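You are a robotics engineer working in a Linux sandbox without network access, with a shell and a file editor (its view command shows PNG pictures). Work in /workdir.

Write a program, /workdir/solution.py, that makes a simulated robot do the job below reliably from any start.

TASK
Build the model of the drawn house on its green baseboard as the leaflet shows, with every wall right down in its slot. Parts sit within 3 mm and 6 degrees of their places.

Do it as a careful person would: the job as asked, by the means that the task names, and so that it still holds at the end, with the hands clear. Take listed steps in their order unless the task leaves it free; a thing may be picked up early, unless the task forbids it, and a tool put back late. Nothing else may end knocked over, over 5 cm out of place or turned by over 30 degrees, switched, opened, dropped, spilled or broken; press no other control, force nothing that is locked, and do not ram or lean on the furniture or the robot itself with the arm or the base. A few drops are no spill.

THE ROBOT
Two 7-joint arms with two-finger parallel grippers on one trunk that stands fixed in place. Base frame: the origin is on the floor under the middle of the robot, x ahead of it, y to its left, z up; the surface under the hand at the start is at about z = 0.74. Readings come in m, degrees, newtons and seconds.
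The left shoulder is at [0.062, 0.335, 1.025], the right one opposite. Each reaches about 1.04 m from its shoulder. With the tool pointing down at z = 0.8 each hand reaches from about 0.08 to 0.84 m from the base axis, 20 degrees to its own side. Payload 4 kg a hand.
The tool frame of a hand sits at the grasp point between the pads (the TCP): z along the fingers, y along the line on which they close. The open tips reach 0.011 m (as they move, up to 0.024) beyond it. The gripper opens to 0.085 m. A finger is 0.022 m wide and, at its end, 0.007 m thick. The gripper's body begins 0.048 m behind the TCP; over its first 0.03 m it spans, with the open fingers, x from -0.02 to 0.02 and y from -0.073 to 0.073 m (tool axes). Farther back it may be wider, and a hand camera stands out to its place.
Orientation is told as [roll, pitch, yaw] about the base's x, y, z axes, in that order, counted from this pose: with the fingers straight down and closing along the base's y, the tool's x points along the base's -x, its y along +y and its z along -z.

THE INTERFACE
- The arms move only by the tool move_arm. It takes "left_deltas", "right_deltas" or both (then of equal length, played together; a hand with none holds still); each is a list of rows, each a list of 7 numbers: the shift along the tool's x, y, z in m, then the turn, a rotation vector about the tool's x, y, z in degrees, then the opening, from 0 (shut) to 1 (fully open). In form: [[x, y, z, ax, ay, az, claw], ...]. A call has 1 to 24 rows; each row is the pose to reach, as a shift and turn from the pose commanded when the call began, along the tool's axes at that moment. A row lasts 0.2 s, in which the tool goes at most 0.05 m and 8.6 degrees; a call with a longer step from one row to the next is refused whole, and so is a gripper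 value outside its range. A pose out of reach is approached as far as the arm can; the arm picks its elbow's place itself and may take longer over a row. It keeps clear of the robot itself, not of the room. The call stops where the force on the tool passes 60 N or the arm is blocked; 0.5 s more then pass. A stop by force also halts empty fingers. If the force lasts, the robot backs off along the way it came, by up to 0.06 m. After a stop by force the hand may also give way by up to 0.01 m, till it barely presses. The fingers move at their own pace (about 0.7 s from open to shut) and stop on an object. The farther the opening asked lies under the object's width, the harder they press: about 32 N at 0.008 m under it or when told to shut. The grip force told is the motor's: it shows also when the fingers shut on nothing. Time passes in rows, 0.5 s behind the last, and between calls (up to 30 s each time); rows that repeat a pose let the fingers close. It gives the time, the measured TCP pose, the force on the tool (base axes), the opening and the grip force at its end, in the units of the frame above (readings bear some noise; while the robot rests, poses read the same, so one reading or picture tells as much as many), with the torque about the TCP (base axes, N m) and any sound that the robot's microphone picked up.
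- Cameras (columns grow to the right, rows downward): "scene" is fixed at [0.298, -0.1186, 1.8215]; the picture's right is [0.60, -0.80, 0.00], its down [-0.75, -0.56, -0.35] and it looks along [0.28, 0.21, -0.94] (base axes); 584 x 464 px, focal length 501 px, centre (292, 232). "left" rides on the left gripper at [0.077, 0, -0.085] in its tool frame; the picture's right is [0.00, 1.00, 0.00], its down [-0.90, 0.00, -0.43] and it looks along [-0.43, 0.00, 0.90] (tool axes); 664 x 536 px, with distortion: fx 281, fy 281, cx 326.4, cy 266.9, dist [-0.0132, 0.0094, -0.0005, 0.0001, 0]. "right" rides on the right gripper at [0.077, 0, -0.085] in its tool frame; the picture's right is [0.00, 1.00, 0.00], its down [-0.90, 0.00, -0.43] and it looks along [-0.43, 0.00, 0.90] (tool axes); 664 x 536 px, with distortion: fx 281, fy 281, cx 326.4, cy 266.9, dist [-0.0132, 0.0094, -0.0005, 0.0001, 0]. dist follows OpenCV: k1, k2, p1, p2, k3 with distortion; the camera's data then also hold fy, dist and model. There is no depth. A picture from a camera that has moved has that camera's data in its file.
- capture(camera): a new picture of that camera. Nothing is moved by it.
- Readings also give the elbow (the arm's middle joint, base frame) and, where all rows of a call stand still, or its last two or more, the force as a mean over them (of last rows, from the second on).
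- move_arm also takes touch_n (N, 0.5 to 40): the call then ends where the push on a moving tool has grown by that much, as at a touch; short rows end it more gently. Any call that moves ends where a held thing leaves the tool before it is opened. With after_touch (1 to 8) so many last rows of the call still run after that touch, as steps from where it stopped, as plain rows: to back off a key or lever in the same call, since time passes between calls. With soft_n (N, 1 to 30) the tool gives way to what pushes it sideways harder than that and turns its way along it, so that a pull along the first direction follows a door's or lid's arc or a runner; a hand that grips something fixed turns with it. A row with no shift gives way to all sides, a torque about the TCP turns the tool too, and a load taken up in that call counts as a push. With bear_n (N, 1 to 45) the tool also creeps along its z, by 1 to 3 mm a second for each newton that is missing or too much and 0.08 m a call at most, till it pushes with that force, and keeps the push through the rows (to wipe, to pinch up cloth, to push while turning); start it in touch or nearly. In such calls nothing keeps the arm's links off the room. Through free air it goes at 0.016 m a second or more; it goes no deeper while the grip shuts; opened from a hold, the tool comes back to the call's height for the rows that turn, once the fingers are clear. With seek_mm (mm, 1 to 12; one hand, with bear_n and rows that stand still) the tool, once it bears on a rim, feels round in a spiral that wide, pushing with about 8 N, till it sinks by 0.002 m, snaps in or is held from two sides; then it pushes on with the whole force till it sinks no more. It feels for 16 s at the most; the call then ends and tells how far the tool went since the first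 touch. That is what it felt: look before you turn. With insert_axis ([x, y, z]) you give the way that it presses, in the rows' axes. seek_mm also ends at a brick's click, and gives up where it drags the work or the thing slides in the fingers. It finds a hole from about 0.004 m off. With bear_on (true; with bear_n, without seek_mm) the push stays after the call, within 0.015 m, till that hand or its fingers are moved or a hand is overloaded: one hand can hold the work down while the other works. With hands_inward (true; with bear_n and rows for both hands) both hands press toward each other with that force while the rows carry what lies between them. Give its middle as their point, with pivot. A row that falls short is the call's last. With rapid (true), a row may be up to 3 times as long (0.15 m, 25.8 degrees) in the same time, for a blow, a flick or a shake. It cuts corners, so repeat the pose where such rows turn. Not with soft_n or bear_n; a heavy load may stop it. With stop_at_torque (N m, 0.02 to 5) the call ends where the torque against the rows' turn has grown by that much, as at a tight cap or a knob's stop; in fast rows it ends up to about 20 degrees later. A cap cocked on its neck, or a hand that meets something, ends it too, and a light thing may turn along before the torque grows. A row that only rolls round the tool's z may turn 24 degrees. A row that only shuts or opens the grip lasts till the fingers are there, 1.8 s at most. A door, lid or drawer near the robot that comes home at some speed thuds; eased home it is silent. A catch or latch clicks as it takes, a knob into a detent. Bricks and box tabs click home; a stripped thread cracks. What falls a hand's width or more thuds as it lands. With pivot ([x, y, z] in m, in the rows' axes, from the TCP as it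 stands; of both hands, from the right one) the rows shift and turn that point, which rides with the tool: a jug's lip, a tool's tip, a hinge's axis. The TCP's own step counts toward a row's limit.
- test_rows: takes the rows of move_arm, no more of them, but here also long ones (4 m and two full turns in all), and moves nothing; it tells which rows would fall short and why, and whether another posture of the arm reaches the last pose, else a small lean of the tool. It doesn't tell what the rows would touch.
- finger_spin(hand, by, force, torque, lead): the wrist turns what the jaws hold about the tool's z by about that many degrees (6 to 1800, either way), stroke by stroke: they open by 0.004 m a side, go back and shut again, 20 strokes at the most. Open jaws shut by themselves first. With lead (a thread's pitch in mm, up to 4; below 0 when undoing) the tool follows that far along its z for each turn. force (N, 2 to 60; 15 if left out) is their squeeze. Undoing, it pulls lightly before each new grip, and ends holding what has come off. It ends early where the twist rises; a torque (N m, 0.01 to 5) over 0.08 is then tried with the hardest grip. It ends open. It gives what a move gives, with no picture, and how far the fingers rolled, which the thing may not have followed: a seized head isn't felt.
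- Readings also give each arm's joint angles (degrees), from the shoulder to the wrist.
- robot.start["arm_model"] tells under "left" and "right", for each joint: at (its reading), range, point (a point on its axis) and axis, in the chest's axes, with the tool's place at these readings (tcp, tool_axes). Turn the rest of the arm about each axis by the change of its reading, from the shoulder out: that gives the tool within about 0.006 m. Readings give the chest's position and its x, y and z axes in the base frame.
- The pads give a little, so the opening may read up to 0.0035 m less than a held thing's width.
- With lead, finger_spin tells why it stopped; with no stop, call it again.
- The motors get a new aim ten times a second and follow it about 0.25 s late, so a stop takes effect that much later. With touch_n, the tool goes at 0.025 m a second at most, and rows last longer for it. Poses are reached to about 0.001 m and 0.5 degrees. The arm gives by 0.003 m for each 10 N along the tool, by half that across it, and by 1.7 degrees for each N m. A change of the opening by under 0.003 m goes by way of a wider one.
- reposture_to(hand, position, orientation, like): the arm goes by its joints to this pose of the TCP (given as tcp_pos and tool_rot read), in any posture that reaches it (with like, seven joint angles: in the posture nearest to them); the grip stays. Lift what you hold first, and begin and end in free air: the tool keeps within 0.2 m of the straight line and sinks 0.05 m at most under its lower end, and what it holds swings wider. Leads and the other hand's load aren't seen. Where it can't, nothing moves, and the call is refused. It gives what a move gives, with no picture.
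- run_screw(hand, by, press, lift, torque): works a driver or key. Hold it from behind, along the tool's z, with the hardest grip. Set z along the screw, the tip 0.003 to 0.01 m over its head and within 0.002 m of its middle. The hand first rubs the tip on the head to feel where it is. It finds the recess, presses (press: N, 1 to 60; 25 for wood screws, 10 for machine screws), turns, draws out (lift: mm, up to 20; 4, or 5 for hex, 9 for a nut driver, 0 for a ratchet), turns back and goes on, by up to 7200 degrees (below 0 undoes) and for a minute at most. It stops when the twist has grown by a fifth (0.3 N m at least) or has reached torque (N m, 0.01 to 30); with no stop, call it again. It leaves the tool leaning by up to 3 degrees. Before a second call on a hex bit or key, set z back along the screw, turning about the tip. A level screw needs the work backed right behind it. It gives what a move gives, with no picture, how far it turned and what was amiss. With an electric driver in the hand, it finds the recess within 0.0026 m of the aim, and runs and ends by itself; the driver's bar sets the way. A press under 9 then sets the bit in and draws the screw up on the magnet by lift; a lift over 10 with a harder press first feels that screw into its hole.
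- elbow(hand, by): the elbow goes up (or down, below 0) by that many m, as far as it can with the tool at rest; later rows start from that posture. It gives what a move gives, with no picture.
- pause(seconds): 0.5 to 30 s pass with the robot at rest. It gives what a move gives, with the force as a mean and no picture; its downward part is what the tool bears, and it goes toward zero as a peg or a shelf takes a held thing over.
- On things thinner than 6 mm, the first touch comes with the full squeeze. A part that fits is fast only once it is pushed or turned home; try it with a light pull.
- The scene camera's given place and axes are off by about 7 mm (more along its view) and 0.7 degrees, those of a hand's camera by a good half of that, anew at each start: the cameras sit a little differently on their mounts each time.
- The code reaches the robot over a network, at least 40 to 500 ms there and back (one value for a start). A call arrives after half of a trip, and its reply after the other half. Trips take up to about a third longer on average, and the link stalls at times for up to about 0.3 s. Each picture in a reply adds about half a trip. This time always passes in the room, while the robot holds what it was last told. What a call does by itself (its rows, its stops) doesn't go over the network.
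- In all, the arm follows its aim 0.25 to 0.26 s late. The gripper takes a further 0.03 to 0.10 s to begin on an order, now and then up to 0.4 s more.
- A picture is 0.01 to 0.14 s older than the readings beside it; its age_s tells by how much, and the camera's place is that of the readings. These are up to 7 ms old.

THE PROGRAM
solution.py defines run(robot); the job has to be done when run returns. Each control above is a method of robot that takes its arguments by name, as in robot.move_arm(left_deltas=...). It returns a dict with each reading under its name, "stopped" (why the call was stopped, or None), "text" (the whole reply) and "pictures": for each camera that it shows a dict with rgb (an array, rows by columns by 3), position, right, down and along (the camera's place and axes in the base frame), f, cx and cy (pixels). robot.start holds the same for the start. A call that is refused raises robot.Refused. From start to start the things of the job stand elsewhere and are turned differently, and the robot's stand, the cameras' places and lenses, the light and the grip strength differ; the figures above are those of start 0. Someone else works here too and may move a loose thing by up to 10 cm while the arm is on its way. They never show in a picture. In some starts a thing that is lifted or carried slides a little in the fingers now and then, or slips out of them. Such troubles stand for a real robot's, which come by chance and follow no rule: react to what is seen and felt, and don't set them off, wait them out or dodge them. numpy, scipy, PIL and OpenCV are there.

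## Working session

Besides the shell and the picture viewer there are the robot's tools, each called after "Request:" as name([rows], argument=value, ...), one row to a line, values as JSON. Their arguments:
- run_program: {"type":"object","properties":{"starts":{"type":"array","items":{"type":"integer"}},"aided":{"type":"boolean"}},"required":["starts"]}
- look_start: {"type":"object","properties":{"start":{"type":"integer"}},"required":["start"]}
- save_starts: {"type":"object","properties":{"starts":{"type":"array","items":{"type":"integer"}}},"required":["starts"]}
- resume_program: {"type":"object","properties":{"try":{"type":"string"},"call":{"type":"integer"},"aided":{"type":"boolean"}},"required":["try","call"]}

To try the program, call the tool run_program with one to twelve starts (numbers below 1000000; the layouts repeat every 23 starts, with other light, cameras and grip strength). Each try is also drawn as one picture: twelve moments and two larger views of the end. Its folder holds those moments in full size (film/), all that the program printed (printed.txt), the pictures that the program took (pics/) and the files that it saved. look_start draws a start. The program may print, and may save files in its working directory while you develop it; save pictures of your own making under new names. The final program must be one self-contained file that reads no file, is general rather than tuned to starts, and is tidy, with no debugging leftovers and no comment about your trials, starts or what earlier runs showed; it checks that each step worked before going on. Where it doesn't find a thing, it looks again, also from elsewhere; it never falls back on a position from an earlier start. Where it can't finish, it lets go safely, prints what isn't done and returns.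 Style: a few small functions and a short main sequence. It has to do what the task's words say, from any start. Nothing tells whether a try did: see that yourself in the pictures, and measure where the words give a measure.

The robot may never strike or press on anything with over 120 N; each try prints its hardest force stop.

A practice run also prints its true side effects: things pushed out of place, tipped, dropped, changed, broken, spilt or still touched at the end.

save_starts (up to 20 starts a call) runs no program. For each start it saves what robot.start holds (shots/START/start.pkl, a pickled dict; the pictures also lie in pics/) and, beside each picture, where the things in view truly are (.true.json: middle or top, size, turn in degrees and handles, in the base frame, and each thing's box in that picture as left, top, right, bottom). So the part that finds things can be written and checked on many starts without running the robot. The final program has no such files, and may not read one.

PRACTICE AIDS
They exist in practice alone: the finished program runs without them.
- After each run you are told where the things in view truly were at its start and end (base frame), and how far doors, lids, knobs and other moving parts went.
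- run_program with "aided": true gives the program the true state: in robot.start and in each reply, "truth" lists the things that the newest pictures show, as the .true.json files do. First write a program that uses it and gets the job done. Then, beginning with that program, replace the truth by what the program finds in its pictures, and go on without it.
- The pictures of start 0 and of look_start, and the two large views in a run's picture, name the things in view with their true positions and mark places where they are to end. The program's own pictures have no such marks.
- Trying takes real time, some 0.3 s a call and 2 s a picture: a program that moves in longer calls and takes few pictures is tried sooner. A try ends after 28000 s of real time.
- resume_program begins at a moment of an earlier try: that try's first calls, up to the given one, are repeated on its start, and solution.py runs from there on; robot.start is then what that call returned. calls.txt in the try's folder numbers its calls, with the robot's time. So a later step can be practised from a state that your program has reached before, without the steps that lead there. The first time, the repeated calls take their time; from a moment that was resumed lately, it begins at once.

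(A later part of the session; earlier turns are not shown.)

```bash
cd /workdir && cat src/00* src/10_geometry.py src/20_kit.py 2>/dev/null
```

```text
"""Builds the model house on its green baseboard, in the order of the leaflet.

Every part is a small model of boxes and cylinders. The models are matched to the hand cameras'
pictures, first by colour and then by their edges, and they also serve to choose grips that touch
nothing else. Lengths are in millimetres, angles in degrees, and poses are 4 x 4 matrices.
"""
from collections import namedtuple
from functools import cached_property, lru_cache
from itertools import product

import cv2
import numpy as np
from numpy.linalg import inv, norm
from scipy.spatial import cKDTree
from scipy.spatial.distance import cdist
from scipy.spatial.transform import Rotation

TABLE_Z = 740.0
X, Y, Z = AXES = np.eye(3)


class Mishap(Exception):
    """A step did not work out."""


# ---------------------------------------------------------------- geometry

def frame(rotation=AXES, position=(0, 0, 0)):
    result = np.eye(4)
    result[:3, :3], result[:3, 3] = rotation, position
    return result


def pose(x=0, y=0, z=0, yaw=0, pitch=0, roll=0):
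    return frame(Rotation.from_euler("xyz", [roll, pitch, yaw], degrees=True).as_matrix(), (x, y, z))


def turn(vector):
    return Rotation.from_rotvec(vector, degrees=True).as_matrix()


def to_step(motion):
    """A pose as six numbers: a shift and a rotation vector."""
    return np.r_[motion[:3, 3], Rotation.from_matrix(motion[:3, :3]).as_rotvec(degrees=True)]


def from_step(step):
    return frame(turn(step[3:]), step[:3])


def shifted(place, by):
    return frame(position=by) @ place


def apply(place, points):
    return points @ place[:3, :3].T + place[:3, 3]


def unit(vectors):
    return vectors / (norm(vectors, axis=-1, keepdims=True) + 1e-12)


def angle(cosine):
    return np.degrees(np.arccos(np.clip(cosine, -1, 1)))


def swing(start, end):
    """The shortest turn from one direction to another, as a rotation vector."""
    return unit(np.cross(start, end)) * angle(unit(start) @ unit(end))


def ramp(value, zero, one):
    return np.clip((value - zero) / (one - zero), 0, 1)


# ---------------------------------------------------------------- shapes

BLUE, GREEN, WOOD, LIGHT, DARK = range(5)
WIDE = 999.0
CORNERS = np.array(list(product((-1, 1), repeat=3)))
CIRCLE = np.array([turn(Z * a) @ X for a in np.arange(0, 360, 22.5)])
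Piece = namedtuple("Piece", "edges hull colour centre half facing")
Body = namedtuple("Body", "shape pose")


def edge(a, b, normals, radius=0, bright=False):
    """Samples along an edge: point, direction, its faces' normals, a round outline's radius, if it is a bright line."""
    points = np.linspace(a, b, max(1, round(norm(b - a) / 3)) + 2)[1:-1]
    return [[*p, *unit(b - a), *normals[0], *normals[1], radius, bright] for p in points]


def box(x, y, length, width, bottom, top, colour=DARK, bevel=0):
    centre, half = np.array([x, y, (bottom + bevel + top) / 2]), np.array([length, width, top - bottom - bevel]) / 2
    edges = []
    for i, a, b in product(range(3), (-1, 1), (-1, 1)):
        first, second = a * AXES[i - 1], b * AXES[i - 2]
        middle, along = centre + half * (first + second), half * AXES[i]
        edges += edge(middle - along, middle + along, (first, second))
    return Piece(edges, centre + half * CORNERS - bevel * Z * (CORNERS < 0), colour, centre, half, None)


def cylinder(diameter, bottom, top, colour, rim=True):
    radius = diameter / 2
    edges = [row for r in (-radius, radius) for row in edge(Z * bottom, Z * top, (Z, -Z), r)]
    if rim:
        edges += [[*(n * radius + Z * top), *np.cross(Z, n), *Z, *n, 0, False] for n in CIRCLE]
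    hull = np.vstack([CIRCLE * radius + Z * z for z in (bottom, top)])
    half = np.array([0.7 * radius, 0.7 * radius, (top - bottom) / 2])
    return Piece(edges, hull, colour, hull.mean(0), half, None)


def mark(centre, length, width, colour=None, facing=Z, bright=False):
    """A flat rectangle on a face: a label, a window or the mouth of a slot."""
    hull = centre + np.array([(-1, -1), (1, -1), (1, 1), (-1, 1)]) @ [X * length, np.cross(facing, X) * width] / 2
    edges = [row for i in range(4) for row in edge(hull[i - 1], hull[i], (facing, facing), 0, bright)]
    return Piece(edges, hull, colour, None, None, facing)


def hole(centre, diameter):
    hull = centre + CIRCLE * diameter / 2
    edges = [[*p, *np.cross(Z, n), *Z, *Z, 0, False] for p, n in zip(hull, CIRCLE)]
    return Piece(edges, hull, None, None, None, Z)


class Shape:
    """A rigid body of pieces; the first gives its main colour. A handle is a piece and the axes to grip it along."""

    def __init__(self, *pieces, handles=()):
        self.pieces, self.handles = pieces, handles
        self.hull = np.vstack([p.hull for p in pieces])
        self.centres = np.array([p.centre for p in pieces if p.facing is None])
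        self.halves = np.array([p.half for p in pieces if p.facing is None])
        self.middle = np.average(self.centres, 0, self.halves.prod(1))
        self.volume = 8 * self.halves.prod(1).sum()
        edges = np.array([row for p in pieces for row in p.edges])
        across = 0.2 * (edges[:, 6:9] - edges[:, 9:12])
        seam = (self.holds(edges[:, :3] + across) | self.holds(edges[:, :3] - across)) & across.any(1)
        self.edges = edges[~seam]

    def holds(self, points):
        return (abs(points[:, None] - self.centres) < self.halves + 0.01).all(2).any(1)


class Solids:
    """The boxes of several bodies, for distances and lines of sight."""

    def __init__(self, bodies):
        frames = [(inv(body.pose), body.shape) for body in bodies]
        self.rotations = np.array([f[:3, :3] for f, shape in frames for _ in shape.centres])
        self.offsets = np.vstack([f[:3, 3] - shape.centres for f, shape in frames])[..., None]
        self.halves = np.vstack([shape.halves for _, shape in frames])[..., None]
        self.owners = [body for body in bodies for _ in body.shape.centres]

    def distance(self, points):
        outside = abs(self.rotations @ points.T + self.offsets) - self.halves
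        return (norm(np.maximum(outside, 0), axis=1) + np.minimum(outside.max(1), 0)).min(0)

    def hide(self, points, eye, owner):
        """Which of the owner's points cannot be seen from the eye."""
        halves = self.halves + np.array([-0.1 if o is owner else 1.0 for o in self.owners])[:, None, None]
        start, ray = self.rotations @ points.T + self.offsets, self.rotations @ (eye - points).T + 1e-9
        middle, spread = -start / ray, halves / abs(ray)
        return (np.maximum((middle - spread).max(1), 0) < np.minimum((middle + spread).min(1), 1)).any(0)


def corners(body):
    return apply(body.pose, body.shape.hull)


def clearance(body, others):
    """The least distance from a body to the others (below 0 where they overlap), up to 20."""
    low, high = corners(body).min(0) - 20, corners(body).max(0) + 20
    near = [o for o in others if (corners(o).max(0) > low).all() and (corners(o).min(0) < high).all()]
    if not near:
        return 20.0
    own, theirs = (np.vstack([apply(b.pose, b.shape.edges[:, :3]) for b in group]) for group in ([body], near))
    return min(20.0, Solids(near).distance(own).min(), Solids([body]).distance(theirs).min())


# ---------------------------------------------------------------- the kit

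Wall = namedtuple("Wall", "length tab colour in_rack in_house")
GROUND_WALLS = {
    "tall glazed wall": Wall(70, 56, DARK, (61, -75), (110, 24, 90)),
    "short plain wall": Wall(70, 50, LIGHT, (61, 125), (14, 24, 90)),
    "arched door wall": Wall(57, 43, WOOD, (61, 25), (85.5, -16, 0)),
    "arched window wall": Wall(46, 32, WOOD, (61, -125), (33, -16, 0)),
    "long plain wall": Wall(104, 88, LIGHT, (-61, -25), (62, 64, 0)),
    "wing end wall": Wall(34, 22, LIGHT, (61, -25), (-106, 34, 90)),
    "wing window wall": Wall(119, 103, LIGHT, (-61, -125), (-50.5, 12, 0)),
    "wing back wall": Wall(119, 96, LIGHT, (-61, 25), (-50.5, 56, 0)),
}
UPPER_WALLS = {
    "low glazed wall": Wall(70, 44, DARK, (61, 75), (48, 22, 90)),
    "short upper wall": Wall(70, 38, LIGHT, (-61, 125), (-48, 22, 90)),
    "long boarded wall": Wall(104, 80, WOOD, (-61, -75), (0, -18, 0)),
    "long upper wall": Wall(104, 72, LIGHT, (-61, 75), (0, 62, 0)),
}
COLUMNS = {"left column": (-25, (20, -56)), "right column": (25, (104, -56))}


def slots(walls, z):
    sizes = [(9, w.tab + 1) if w.in_house[2] else (w.tab + 1, 9) for w in walls.values()]
    return [mark((*w.in_house[:2], z), *size) for w, size in zip(walls.values(), sizes)]


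def block(body, *details):
    return Shape(body, *details, handles=[(body, np.flatnonzero(body.half < 36))])


def wall_shape(wall, height):
    frames = [mark((0, 4.3 * side, height / 2 + 3.3), 63, height - 12.5, facing=side * Y, bright=True)
              for side in (-1, 1) if wall.colour == DARK]
    tab = box(0, 0, wall.tab, 8, 0, 8, wall.colour, bevel=1.5)
    return block(box(0, 0, wall.length, 8, 8, height, wall.colour), tab, *frames)


def slab(plate, knob, *details):
    return Shape(plate, knob, *details, handles=[(knob, [0, 1])])


BOARD = Shape(box(0, 0, 260, 164, 0, 18, GREEN), mark((-68, -60, 18), 90, 20, LIGHT), mark((62, 24, 18), 41, 17),
              *slots(GROUND_WALLS, 18), *(hole((*place, 18), 9.6) for _, place in COLUMNS.values()))
RACK = Shape(box(-9, 0, 236, 286, 0, 14, WOOD))
HOLDER = Shape(box(0, 0, 90, 36, 0, 14, WOOD), *(hole((x, 0, 14), 9.6) for x, _ in COLUMNS.values()))
COLUMN = Shape(cylinder(12, 10, 58, LIGHT, rim=False), cylinder(8.6, 0, 7, LIGHT, rim=False),
               cylinder(15, 7, 10, LIGHT), cylinder(15, 58, 61, LIGHT), handles=[(cylinder(15, 7, 61, LIGHT), [0, 1])])
STAIRS = Shape(*(box(5 * i - 17.5, 0, 5, 16, 0, 13.5 + 5.5 * i, WOOD, 1.5) for i in range(8)),
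               handles=[(box(8, 0, 24, 16, 0, 46), [1]), (box(0, 0, 40, 16, 0, 13), [0])])
PORCH_DECK = slab(box(0, 0, 116, 140, 5, 17, LIGHT), box(0, 22, 20, 24, 17, 39, WOOD),
                  box(0, 22, 87, 71, 0, 5, LIGHT), *slots(UPPER_WALLS, 17))
WING_DECK = slab(box(0, 0, 118.5, 74, 5, 17), box(6.75, 9, 56, 14, 17, 32, WOOD), box(6.75, 9, 103, 35, 0, 5))
WING_ROOF = slab(box(0, 0, 112, 58, 7, 12, LIGHT), box(0, 0, 36, 16, 12, 26, LIGHT),
                 box(0, 0, 56, 14, 0, 7, LIGHT), mark((0, 0, 26), 31.7, 11.7, DARK))
MAIN_ROOF = slab(box(0, 0, 110, 94, 5, 11), cylinder(24, 11, 28, LIGHT), box(0, 0, 87, 71, 0, 5))
STOREY = block(box(0, 0, 116, 52, 0, 40, LIGHT), mark((0, 0, 40), 57, 15),
               *(mark((22 * i, -26, 22), 15.5, 17.5, DARK, -Y) for i in range(-2, 3)))


class Thing:
    """A shape that rides on its base (a thing or a hand), or stands by itself; local is None while it is lost."""

    def __init__(self, name, shape, base=None, local=None):
        self.name, self.shape, self.base, self.local = name, shape, base, local
        self.last_seen = None

    @property
    def known(self):
        return self.local is not None and (self.base is None or self.base.known)

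    @property
    def pose(self):
        return self.base.pose @ self.local if self.base else self.local

    @property
    def middle(self):
        return apply(self.pose, self.shape.middle)

    @property
    def chain(self):
        """The thing itself, then all that it rides on."""
        return [self] + (self.base.chain if self.base else [])

    def put(self, place, base=None):
        self.base, self.local = base, inv(base.pose) @ place if base else place

    def lose(self):
        self.last_seen = self.pose
        self.put(None)


class Part(Thing):
    """A thing that belongs at a place on its seat, goes in by some depth and fits in so many ways round."""

    def __init__(self, name, shape, seat, place, depth, ways, base=None, local=None):
        super().__init__(name, shape, base, local)
        self.seat, self.depth = seat, depth
        self.places = np.array([place @ pose(yaw=360 * i / ways) for i in range(ways)])
        self.origin = None

    @property
    def in_place(self):
        if self.base is not self.seat:
            return False
        offset = apply(self.local, self.shape.middle) - apply(self.places[0], self.shape.middle)
        return norm(offset[:2]) < 2 and offset[2] < 1.5 and angle(self.local[2, 2]) < 3


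def wall_parts(walls, height, rack, seat, foot):
    return [Part(name, wall_shape(w, height), seat, pose(*w.in_house[:2], foot, w.in_house[2]), 7, 2,
                 rack, pose(*w.in_rack, 7)) for name, w in walls.items()]


def make_kit():
    """The board, the rack and the column holder, and then the parts in the leaflet's order."""
    board, rack, holder = Thing("baseboard", BOARD), Thing("wall rack", RACK), Thing("column holder", HOLDER)
    wing_deck = Part("wing deck", WING_DECK, board, pose(-55.75, 25, 67), 5, 1)
    porch_deck = Part("porch deck", PORCH_DECK, board, pose(62, 2, 67), 5, 1)
    storey = Part("wing storey", STOREY, wing_deck, pose(6.75, 9, 17), 15, 1)
    return [board, rack, holder], [
        Part("staircase", STAIRS, board, pose(62, 24, 10), 8, 1),
        *wall_parts(GROUND_WALLS, 61, rack, board, 11),
        *(Part(name, COLUMN, board, pose(*place, 11), 7, 16, holder, pose(x, 0, 7))
          for name, (x, place) in COLUMNS.items()),
        wing_deck,
        porch_deck,
        *wall_parts(UPPER_WALLS, 55, rack, porch_deck, 10),
        storey,
        Part("wing roof", WING_ROOF, storey, pose(0, 0, 33), 7, 2),
        Part("main roof", MAIN_ROOF, porch_deck, pose(0, 22, 60), 5, 2),
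    ]
```

```bash
cd /workdir && cat src/30_vision.py src/40_arm.py
```

```text
# ---------------------------------------------------------------- seeing

CELL = 3.0
PLAN_ORIGIN = np.array([0.0, -1100.0])
PLAN = np.dstack([*np.mgrid[0:420, 0:734] * CELL, np.full((420, 734), TABLE_Z)]) + [*PLAN_ORIGIN, 0]
COARSE, FINE, LOCAL = (10, 10, 7, 7, 5, 3, 2, 2), (5, 4, 3, 2, 2), (3, 2, 2)

# How far a pose may be off: along x, y, z and about x, y, z.
SLIDING = (4, 4, 0, 0, 0, 3)
TUMBLED = (5, 5, 5, 8, 8, 8)
SEATED = (1, 1, 1, 1, 1, 1)
GRIPPED = (3, 0.4, 3, 0.5, 4, 0.7)
CAMERA_JITTER = (0.3, 0.3, 0.3, 0.08, 0.08, 0.08)
CAMERA_MOUNT = (8, 8, 8, 1, 1, 1)
FIRM = (0, 0, 0, 0, 0, 0)
ATTEMPTS = [(LOCAL, FIRM), (COARSE, FIRM), *((FINE, nudge) for nudge in np.random.default_rng(0).normal(size=(24, 6)))]
Edges = namedtuple("Edges", "points along pixels normals bright")


class View:
    """A picture with its camera's pose, and the hands that hide things in it."""

    def __init__(self, picture, camera, hands):
        self.picture, self.pose, self.hands = picture, camera, hands
        self.rgb = cv2.GaussianBlur(picture["rgb"].astype("f4"), (0, 0), 0.7)

    @property
    def eye(self):
        return self.pose[:3, 3]

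    def pixels(self, points):
        lens, local = self.picture, (points - self.eye) @ self.pose[:3, :3]
        a, b = (np.clip(local[..., i] / np.maximum(local[..., 2], 1), -3, 3) for i in (0, 1))
        k1, k2, p1, p2, k3 = lens["dist"]
        r = a * a + b * b
        radial = 1 + r * (k1 + r * (k2 + r * k3))
        return np.stack([lens["f"] * (a * radial + 2 * p1 * a * b + p2 * (r + 2 * a * a)) + lens["cx"],
                         lens["fy"] * (b * radial + 2 * p2 * a * b + p1 * (r + 2 * b * b)) + lens["cy"]], -1)

    def cells(self, points):
        """Where points appear on the plan of the table, as row and column."""
        rays = points - self.eye
        on_table = self.eye + rays * (TABLE_Z - self.eye[2]) / np.minimum(rays[:, 2:], -1)
        return (on_table[:, :2] - PLAN_ORIGIN) / CELL

    @cached_property
    def colours(self):
        """How well each pixel fits each colour (0 to 1), judged against the blue of the table."""
        logs = np.log(self.rgb + 8)
        blueness = logs[..., 2] - logs[..., 0]
        table = np.median(logs[blueness > np.percentile(blueness, 95) - 0.12], 0)
        red, green, blue = (logs - table).transpose(2, 0, 1)
        warmth, tint, light = red - blue, green - (red + blue) / 2, (red + green + blue) / 3
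        is_blue, is_green = ramp(warmth, 0.18, 0.1), ramp(tint, 0.14, 0.2) * ramp(warmth, 0.85, 0.7)
        other = (1 - is_blue) * (1 - is_green)
        return np.float32([is_blue, is_green, other * ramp(warmth, 0.52, 0.66) * ramp(tint, -0.02, 0.03),
                           other * ramp(warmth, 0.6, 0.5) * ramp(light, -0.5, -0.25),
                           other * ramp(warmth, 0.85, 0.7) * ramp(light, -0.25, -0.5)])

    @cached_property
    def plan(self):
        """The colours as seen on the plane of the table: 1 fits, -1 does not, 0 is out of sight."""
        open_sight = np.ones(self.rgb.shape[:2], "f4")
        for piece in self.hands[0].shape.pieces:
            points = apply(self.hands[0].pose, piece.hull)
            if ((points - self.eye) @ self.pose[:3, 2]).min() > 5:
                fill(open_sight, self.pixels(points), 0)
        lookup = self.pixels(PLAN).astype("f4")
        return np.array([cv2.remap((2 * fits - 1) * open_sight, lookup, None, cv2.INTER_LINEAR)
                         for fits in self.colours])


def fill(canvas, pixels, value):
    cv2.fillConvexPoly(canvas, cv2.convexHull(np.int32(pixels * 16)), value, shift=4)


def visible_edges(view, thing, solids):
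    """The thing's edge points that are in sight."""
    place, edges = thing.pose, thing.shape.edges
    along, first, second = (edges[:, i:i + 3] @ place[:3, :3].T for i in (3, 6, 9))
    points = apply(place, edges[:, :3])
    points += edges[:, 12:13] * unit(np.cross(along, view.eye - points))
    pixels = view.pixels(points)
    tangents = view.pixels(points + along) - pixels
    faced = np.maximum(*(((view.eye - points) * face).sum(1) for face in (first, second))) > 0
    framed = ((pixels > 6) & (pixels < np.array(view.rgb.shape[1::-1]) - 7)).all(1)
    shown = np.flatnonzero(faced & framed & (norm(tangents, axis=1) > 0.25))
    shown = shown[~solids.hide(points[shown], view.eye, thing)]
    return [column[shown] for column in (points, along, pixels, unit(tangents)[:, ::-1] * [1, -1], edges[:, 13] > 0)]


def clear_edges(view, things, group):
    """The group's visible edge points that no other edge runs close to in the picture."""
    solids = Solids(things + view.hands)
    edges = [np.concatenate(column) for column in zip(*(visible_edges(view, thing, solids) for thing in group))]
    points, along, pixels, normals, bright = edges
    i, j = cKDTree(pixels).query_pairs(6, output_type="ndarray").T
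    close = ((abs((normals[i] * normals[j]).sum(1)) > 0.9) & (abs(((pixels[i] - pixels[j]) * normals[i]).sum(1)) < 3.2)
             & (norm(np.cross(points[i] - points[j], along[i]), axis=1) > 1.3))
    clear = bright | ~np.isin(range(len(points)), [i[close], j[close]])
    return Edges(*(column[clear] for column in edges))


def nearest_edges(view, edges, reach):
    """How far along each edge point's normal the picture has an edge, and how distinct it is (0 to 1)."""
    if not len(edges.points):
        return np.zeros(0), np.zeros(0)
    steps = np.arange(-reach - 2, reach + 2.1, 0.5)
    lines = edges.pixels[:, None] + edges.normals[:, None] * steps[:, None]
    sideways = edges.normals[:, None, ::-1] * [1, -1]
    profile = np.mean([cv2.remap(view.rgb, np.float32(lines + i * sideways), None, cv2.INTER_CUBIC,
                                 borderMode=cv2.BORDER_REPLICATE) for i in (-1, 0, 1)], 0)
    ridge = (2 * profile[:, 3:-3] - profile[:, 6:] - profile[:, :-6]).mean(2)
    contrast = np.where(edges.bright[:, None], ridge, norm(profile[:, 4:-2] - profile[:, 2:-4], axis=2))
    before, peak, after, steps = contrast[:, :-2], contrast[:, 1:-1], contrast[:, 2:], steps[4:-4]
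    merit = np.sqrt(abs(peak)) * np.exp(-(steps / reach) ** 2) * ((peak > before) & (peak >= after) & (peak > 4))
    best = np.arange(len(merit)), merit.argmax(1)
    between = 0.25 * (before - after)[best] / np.minimum((before - 2 * peak + after)[best], -1e-6)
    found = merit[best] > 0
    return found * (steps[best[1]] + between), found * np.minimum(peak[best] / 25, 1)


def sensitivity(points, gradients, centre):
    """How edge offsets change as the points make a small step in the given frame."""
    local = gradients @ centre[:3, :3]
    return np.hstack([local, np.radians(np.cross(apply(inv(centre), points), local))])


def riders(thing, things):
    return [other for other in things if thing in other.chain]


def edge_equations(views, things, thing, centre, reach):
    """For each edge point: its sensitivity to the thing, each camera and the mount; its offset and its weight."""
    equations = []
    for number, view in enumerate(views):
        edges = clear_edges(view, things, riders(thing, things))
        gradients = ((view.pixels(edges.points + AXES[:, None]) - edges.pixels) * edges.normals).sum(2).T
        rows = np.zeros((len(gradients), len(views) + 2, 6))
        rows[:, 0] = sensitivity(edges.points, gradients, centre)
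        rows[:, number + 1] = rows[:, -1] = -sensitivity(edges.points, gradients, view.pose)
        equations.append((rows, *nearest_edges(view, edges, reach)))
    return [np.concatenate(column) for column in zip(*equations)]


def fit(views, things, thing, doubt, reaches=FINE, centre=None, nudge=FIRM, jitter=FIRM, mount=FIRM):
    """Moves a thing, and the cameras if they are in doubt too, till its edges meet the pictures'.

    Returns how far the thing went, in units of its doubt, and the correction of the cameras' mount.
    """
    centre = frame(position=thing.middle) if centre is None else centre
    doubts, place, cameras = np.array([doubt, *[jitter] * len(views), mount]), thing.pose, [v.pose for v in views]
    steps = np.r_[nudge, np.zeros(doubts.size - 6)]
    for reach in (*reaches, None):
        motions = [from_step(step) for step in steps.reshape(-1, 6) * doubts]
        thing.put(centre @ motions[0] @ inv(centre) @ place, thing.base)
        for view, camera, motion in zip(views, cameras, motions[1:]):
            view.pose = camera @ motions[-1] @ motion
        if not reach:
            return norm(steps[:6]), motions[-1]
        rows, offsets, weights = edge_equations(views, things, thing, centre, reach)
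        rows = (rows * doubts).reshape(-1, doubts.size)
        offsets = offsets + rows @ steps
        for scale in (0.6, 0.4, 0.3, 0.2, 0.2, 0.2):
            weighted = rows.T * weights / (1 + ((offsets - rows @ steps) / (scale * reach)) ** 2)
            steps = np.linalg.solve(weighted @ rows + np.eye(doubts.size), weighted @ offsets)


def support(views, things, thing):
    """The share of the edges of a thing and its riders that the pictures bear out."""
    group = riders(thing, things)
    offsets, weights = np.hstack([nearest_edges(view, clear_edges(view, things, group), 2) for view in views])
    return ramp(abs(offsets), 1.2, 0.5) @ ramp(weights, 0.12, 0.3) / (len(offsets) + 5)


def settle(views, things, thing, doubt, centre=None, enough=1):
    """Fits a thing from several starting poses, keeps the fit that is best borne out, and gives its support."""
    start, fits = thing.local, []
    for reaches, nudge in ATTEMPTS:
        thing.local = start
        distance, _ = fit(views, things, thing, doubt, reaches, centre, nudge)
        share = support(views, things, thing)
        fits.append((share - 0.03 * min(distance, 2), share, thing.local))
        if share > enough:
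            break
    _, share, thing.local = max(fits, key=lambda found: found[0])
    return share


def paint(view, bodies, corner, size):
    """The colours that the bodies would give to a part of the view's plan; -1 elsewhere."""
    canvas = np.full(size, -1, "i2")
    hulls = [(apply(body.pose, piece.hull), piece, body.pose) for body in bodies for piece in body.shape.pieces]
    hulls.sort(key=lambda h: (round(h[0][:, 2].min()), -norm(h[0].mean(0)[:2] - view.eye[:2])))
    for hull, piece, place in hulls:
        if piece.colour and (piece.facing is None or (view.eye - hull[0]) @ place[:3, :3] @ piece.facing > 0):
            fill(canvas, (view.cells(hull) - corner)[:, ::-1], piece.colour)
    return canvas


def slide(view, plan, group, place, reach):
    """Slides the painted group over the plan, up to reach cells from a place; gives the best score and place."""
    bodies = [Body(shape, place @ local) for shape, local in group]
    cells = view.cells(np.vstack([corners(body) for body in bodies]))
    low, high = np.int32(cells.min(0)) - 4, np.int32(cells.max(0)) + 6
    if (low < reach).any() or (high + reach > plan.shape[1:]).any():
        return -1.0, place
    canvas = paint(view, bodies, low, high - low)
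    window = plan[:, low[0] - reach:high[0] + reach, low[1] - reach:high[1] + reach]
    halo = cv2.dilate(np.uint8(canvas > 0), np.ones((7, 7))) > (canvas > 0)
    layers = [(window[colour], canvas == colour) for colour in np.unique(canvas)[1:]]
    layers.append(((window[BLUE] - window[group[0].shape.pieces[0].colour]) / 2, halo))
    scores = sum(cv2.matchTemplate(seen, np.float32(mask), cv2.TM_CCORR) / mask.sum() ** 0.5 for seen, mask in layers)
    best = np.array(np.unravel_index(scores.argmax(), scores.shape))
    return scores.max() / sum(mask.sum() ** 0.5 for _, mask in layers), shifted(place, [*(best - reach) * CELL, 0])


def guesses(view, group, rests, others):
    """The places where the group's colours fit best, apart from what the other things explain."""
    plan = view.plan * (paint(view, others, (0, 0), PLAN.shape[:2]) < 0)
    main = cv2.blur(np.float32(plan[group[0].shape.pieces[0].colour] > 0), (48, 48), borderType=cv2.BORDER_CONSTANT)
    least = 0.3 * np.sort(np.ptp(group[0].shape.hull, axis=0))[:2].prod() / (48 * CELL) ** 2
    tiles = PLAN[::36, ::36][main[::36, ::36] > least]
    tiles = tiles[norm(tiles - view.eye, axis=1) < 1.6 * (view.eye[2] - TABLE_Z)]
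    rough = [slide(view, plan, group, pose(*tile, yaw) @ rest, 22)
             for tile in tiles for rest in rests for yaw in range(0, 360, 12)]
    distinct = []
    for score, place in sorted(rough, key=lambda guess: -guess[0]):
        if score > 0.2 and len(distinct) < 6 and all(norm(to_step(inv(other) @ place)) > 30 for other in distinct):
            distinct.append(place)
    return [max((slide(view, plan, group, frame(turn(Z * yaw) @ place[:3, :3], place[:3, 3]), 5)
                 for yaw in range(-10, 11, 2)), key=lambda guess: guess[0]) for place in distinct]


# ---------------------------------------------------------------- the arms

UPPER_ARM, FOREARM, WRIST_TO_TCP, FULL_REACH = 420.8, 314.3, 309.5, 730.0
OPEN, PAD = 85, 22
DOWN = pose(pitch=180)
LENS = pose(76.9, 0, -84.3, 90, 0, -25.5)


def fingertip(gap):
    """How far the fingers reach beyond the TCP."""
    return np.sqrt(57.15 ** 2 - (gap / 2 - 6) ** 2) - 33.1


@lru_cache(None)
def gripper(gap):
    inner, tip = gap / 2, fingertip(gap)
    pieces = [box(0, 0, 80, 80, -200, -78), box(0, 0, 60, 84, -78, -52), box(0, 0, 40, 136, -84, -48),
              box(-44, 0, 28, 44, -95, -52), box(82, 0, 46, 44, -165, -75), box(50, 0, 30, 90, -165, -110)]
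    for side in (-1, 1):
        pieces += [box(0, side * (inner + 3.5), PAD, 7, tip - 38, tip),
                   box(0, side * (inner + 10), PAD, 6, tip - 40, tip - 5),
                   box(0, side * (inner + 15), 28, 26, tip - 60, tip - 39),
                   box(0, side * (inner + 19) / 2, 39, inner + 7, -50, tip - 41)]
    return Shape(*pieces)


@lru_cache(None)
def fingers(gap):
    """What a hand's own camera sees of it."""
    return Shape(*(piece for piece in gripper(gap).pieces if piece.centre[2] > LENS[2, 3]))


def between(start, end, stride):
    step = to_step(inv(start) @ end)
    count = int(max(norm(step[:3]) / stride, norm(step[3:]) / 7)) + 1
    return [start @ from_step(step * (i + 1) / count) for i in range(count)]


def heading(vector):
    return np.degrees(np.arctan2(vector[1], vector[0]))


class Arm(Thing):
    """One arm; as a thing it is the gripper, and its pose is the tool's."""

    def __init__(self, robot, side):
        super().__init__(side, None)
        self.robot, self.outward = robot, 1 if side == "left" else -1
        self.shoulder = np.array(robot.start["chest position"]) * 1000 + [60, 330 * self.outward, 0]
        self.rest = pose(350, 530 * self.outward, TABLE_Z + 290, 180) @ DOWN
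        self.mount, self.lens_offsets = np.eye(4), []
        self.read(robot.start)
        self.opening = OPEN

    def read(self, reply):
        position, angles = reply[f"{self.name}_tcp_pos"], reply[f"{self.name}_tool_rot"]
        self.local = pose(*np.array(position) * 1000, *angles[::-1]) @ DOWN
        self.gap = reply[f"{self.name}_finger_gap"] * 1000
        self.twist = reply[f"{self.name}_joint angles"][6] * self.outward
        self.shape = gripper(round(self.gap))

    def play(self, tools, **feel):
        """Plays one row per tool pose; tells whether the hand got there without a stop."""
        steps = [to_step(inv(self.pose) @ tool) for tool in tools]
        rows = [[*map(float, step[:3] / 1000), *map(float, step[3:]), self.opening / OPEN] for step in steps]
        reply = self.robot.move_arm(**{f"{self.name}_deltas": rows}, **feel)
        self.read(reply)
        return not reply["stopped"] and "out of reach" not in reply["text"]

    def move(self, *targets, stride=42, **feel):
        """Goes through the tool poses, a stride per row; tells whether the hand got there without a stop."""
        path = [self.pose]
        for target in targets:
            path += between(path[-1], self.within_reach(target), stride)
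        return all(self.play(path[first:first + 24], **feel) for first in range(1, len(path), 24))

    def seek(self):
        """Feels round for the hole under what the hand holds."""
        self.play([self.pose] * 2, bear_n=10, seek_mm=3, insert_axis=(-self.pose[2, :3]).tolist())

    def set_fingers(self, opening):
        self.opening = float(min(opening, OPEN))
        self.play([self.pose] * 3)

    def raise_elbow(self):
        """Takes the posture that all later moves assume: elbow up, and the wrist in the middle of its range."""
        self.read(self.robot.reposture_to(hand=self.name, position=[0.46, 0.33 * self.outward, 1.03],
                                          orientation=[0, 0, 180], like=[0, 14, 0, 93, 0, 73, 0]))

    def look(self, other):
        picture = self.robot.capture(camera=self.name)["pictures"][self.name]
        axes = Rotation.from_matrix(np.c_[picture["right"], picture["down"], picture["along"]]).as_matrix()
        position = np.array(picture["position"]) * 1000
        self.lens_offsets.append(position - (self.pose @ LENS)[:3, 3])
        camera = frame(axes, position - np.median(self.lens_offsets, 0))
        self.local = camera @ inv(LENS)
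        hands = [Body(fingers(round(self.gap)), self.pose), Body(other.shape, other.pose)]
        return View(picture, camera @ self.mount, hands)

    def joints(self, tools):
        """Where the elbow (taken as up) and the wrist are for a stack of tool poses."""
        wrist = tools[..., :3, 3] - WRIST_TO_TCP * tools[..., :3, 2]
        line, span = unit(wrist - self.shoulder), norm(wrist - self.shoulder, axis=-1, keepdims=True)
        along = np.minimum((span ** 2 + UPPER_ARM ** 2 - FOREARM ** 2) / (2 * span), UPPER_ARM)
        rise = unit(Z - line * line[..., 2:]) * np.sqrt(UPPER_ARM ** 2 - along ** 2)
        return self.shoulder + line * along + rise, wrist

    def wrist_angles(self, tools):
        elbow, wrist = self.joints(tools)
        x, y, z = np.einsum("...i,...ij->j...", unit(wrist - elbow), tools[..., :3, :3])
        return angle(z), heading((x, -y))

    def strain(self, tools, headroom=10):
        """How awkward each tool pose is; infinite where the arm cannot take it."""
        span = norm(self.joints(tools)[1] + headroom * Z - self.shoulder, axis=-1)
        (bend, twist), lean = self.wrist_angles(tools), angle(-tools[..., 2, 2])
        possible = (330 < span) & (span < FULL_REACH + 0.1) & (20 < bend) & (bend < 108) & (abs(twist) < 150)
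        cost = 4 * ramp(span, FULL_REACH - 30, FULL_REACH) ** 2 + (twist / 140) ** 6 + (lean / 30) ** 2
        across = np.minimum(tools[..., 1, 3] * self.outward, 0)
        return np.where(possible, cost + (across / 250) ** 2, np.inf)

    def spheres(self, tools):
        """Points along the arm and the hand, to keep the other arm away from."""
        (elbow, wrist), tcp = self.joints(tools), tools[..., :3, 3]
        return np.vstack([*np.linspace(elbow, wrist, 4), *np.linspace(wrist, tcp, 5), (tools @ LENS)[..., :3, 3]])

    def within_reach(self, tool, pivot=None):
        """The tool pose, leant about the pivot towards the shoulder if the arm is too short for it."""
        pivot = tool[:3, 3] if pivot is None else pivot
        wrist, shoulder = self.joints(tool)[1] - pivot, self.shoulder - pivot
        allowed = angle((wrist @ wrist + shoulder @ shoulder - FULL_REACH ** 2) / (2 * norm(wrist) * norm(shoulder)))
        towards = swing(wrist, shoulder)
        return frame(turn(unit(towards) * max(0, norm(towards) - allowed)), pivot) @ shifted(tool, -pivot)

    def route(self, target):
        """Tool poses from here to the target, turning the way that the last joint allows."""
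        ends = []
        for tool in (self.pose, target):
            lean = swing(-Z, tool[:3, 2])
            ends.append(np.r_[tool[:3, 3], lean, heading(turn(-lean) @ -tool[:3, 0])])
        sweep = heading(target[:3, 3] - self.shoulder) - heading(self.pose[:3, 3] - self.shoulder)
        expected = ends[0][6] + sweep + self.twist - self.wrist_angles(target)[1]
        ends[1][6] += 360 * round((expected - ends[1][6]) / 360)
        change = ends[1] - ends[0]
        count = int(max(norm(change[:3]) / 40, norm(change[3:]) / 6.5)) + 2
        return [frame(turn(p[3:6]) @ turn(Z * p[6]), p[:3]) @ DOWN for p in np.linspace(*ends, count)]

    def viewpoints(self, target, offset, twist=0):
        """Tool poses, the best first, that see the target from about that offset."""
        tools = []
        for yaw, sideways in product(range(0, 360, 20), (-0.5, 0, 0.5)):
            upright = turn(Z * yaw) @ DOWN[:3, :3]
            rotation = turn(swing(upright @ [-0.15, sideways, 1], -offset)) @ upright
            tools.append(self.within_reach(frame(rotation, target + offset - rotation @ LENS[:3, 3]), target))
        tools = np.array(tools)
        astray = norm((tools @ LENS)[:, :3, 3] - target - offset, axis=1)
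        costs = self.strain(tools, 0) + (astray / 40) ** 2 + ((self.wrist_angles(tools)[1] - twist) / 50) ** 2
        return [tools[i] for i in costs.argsort() if np.isfinite(costs[i])]
```

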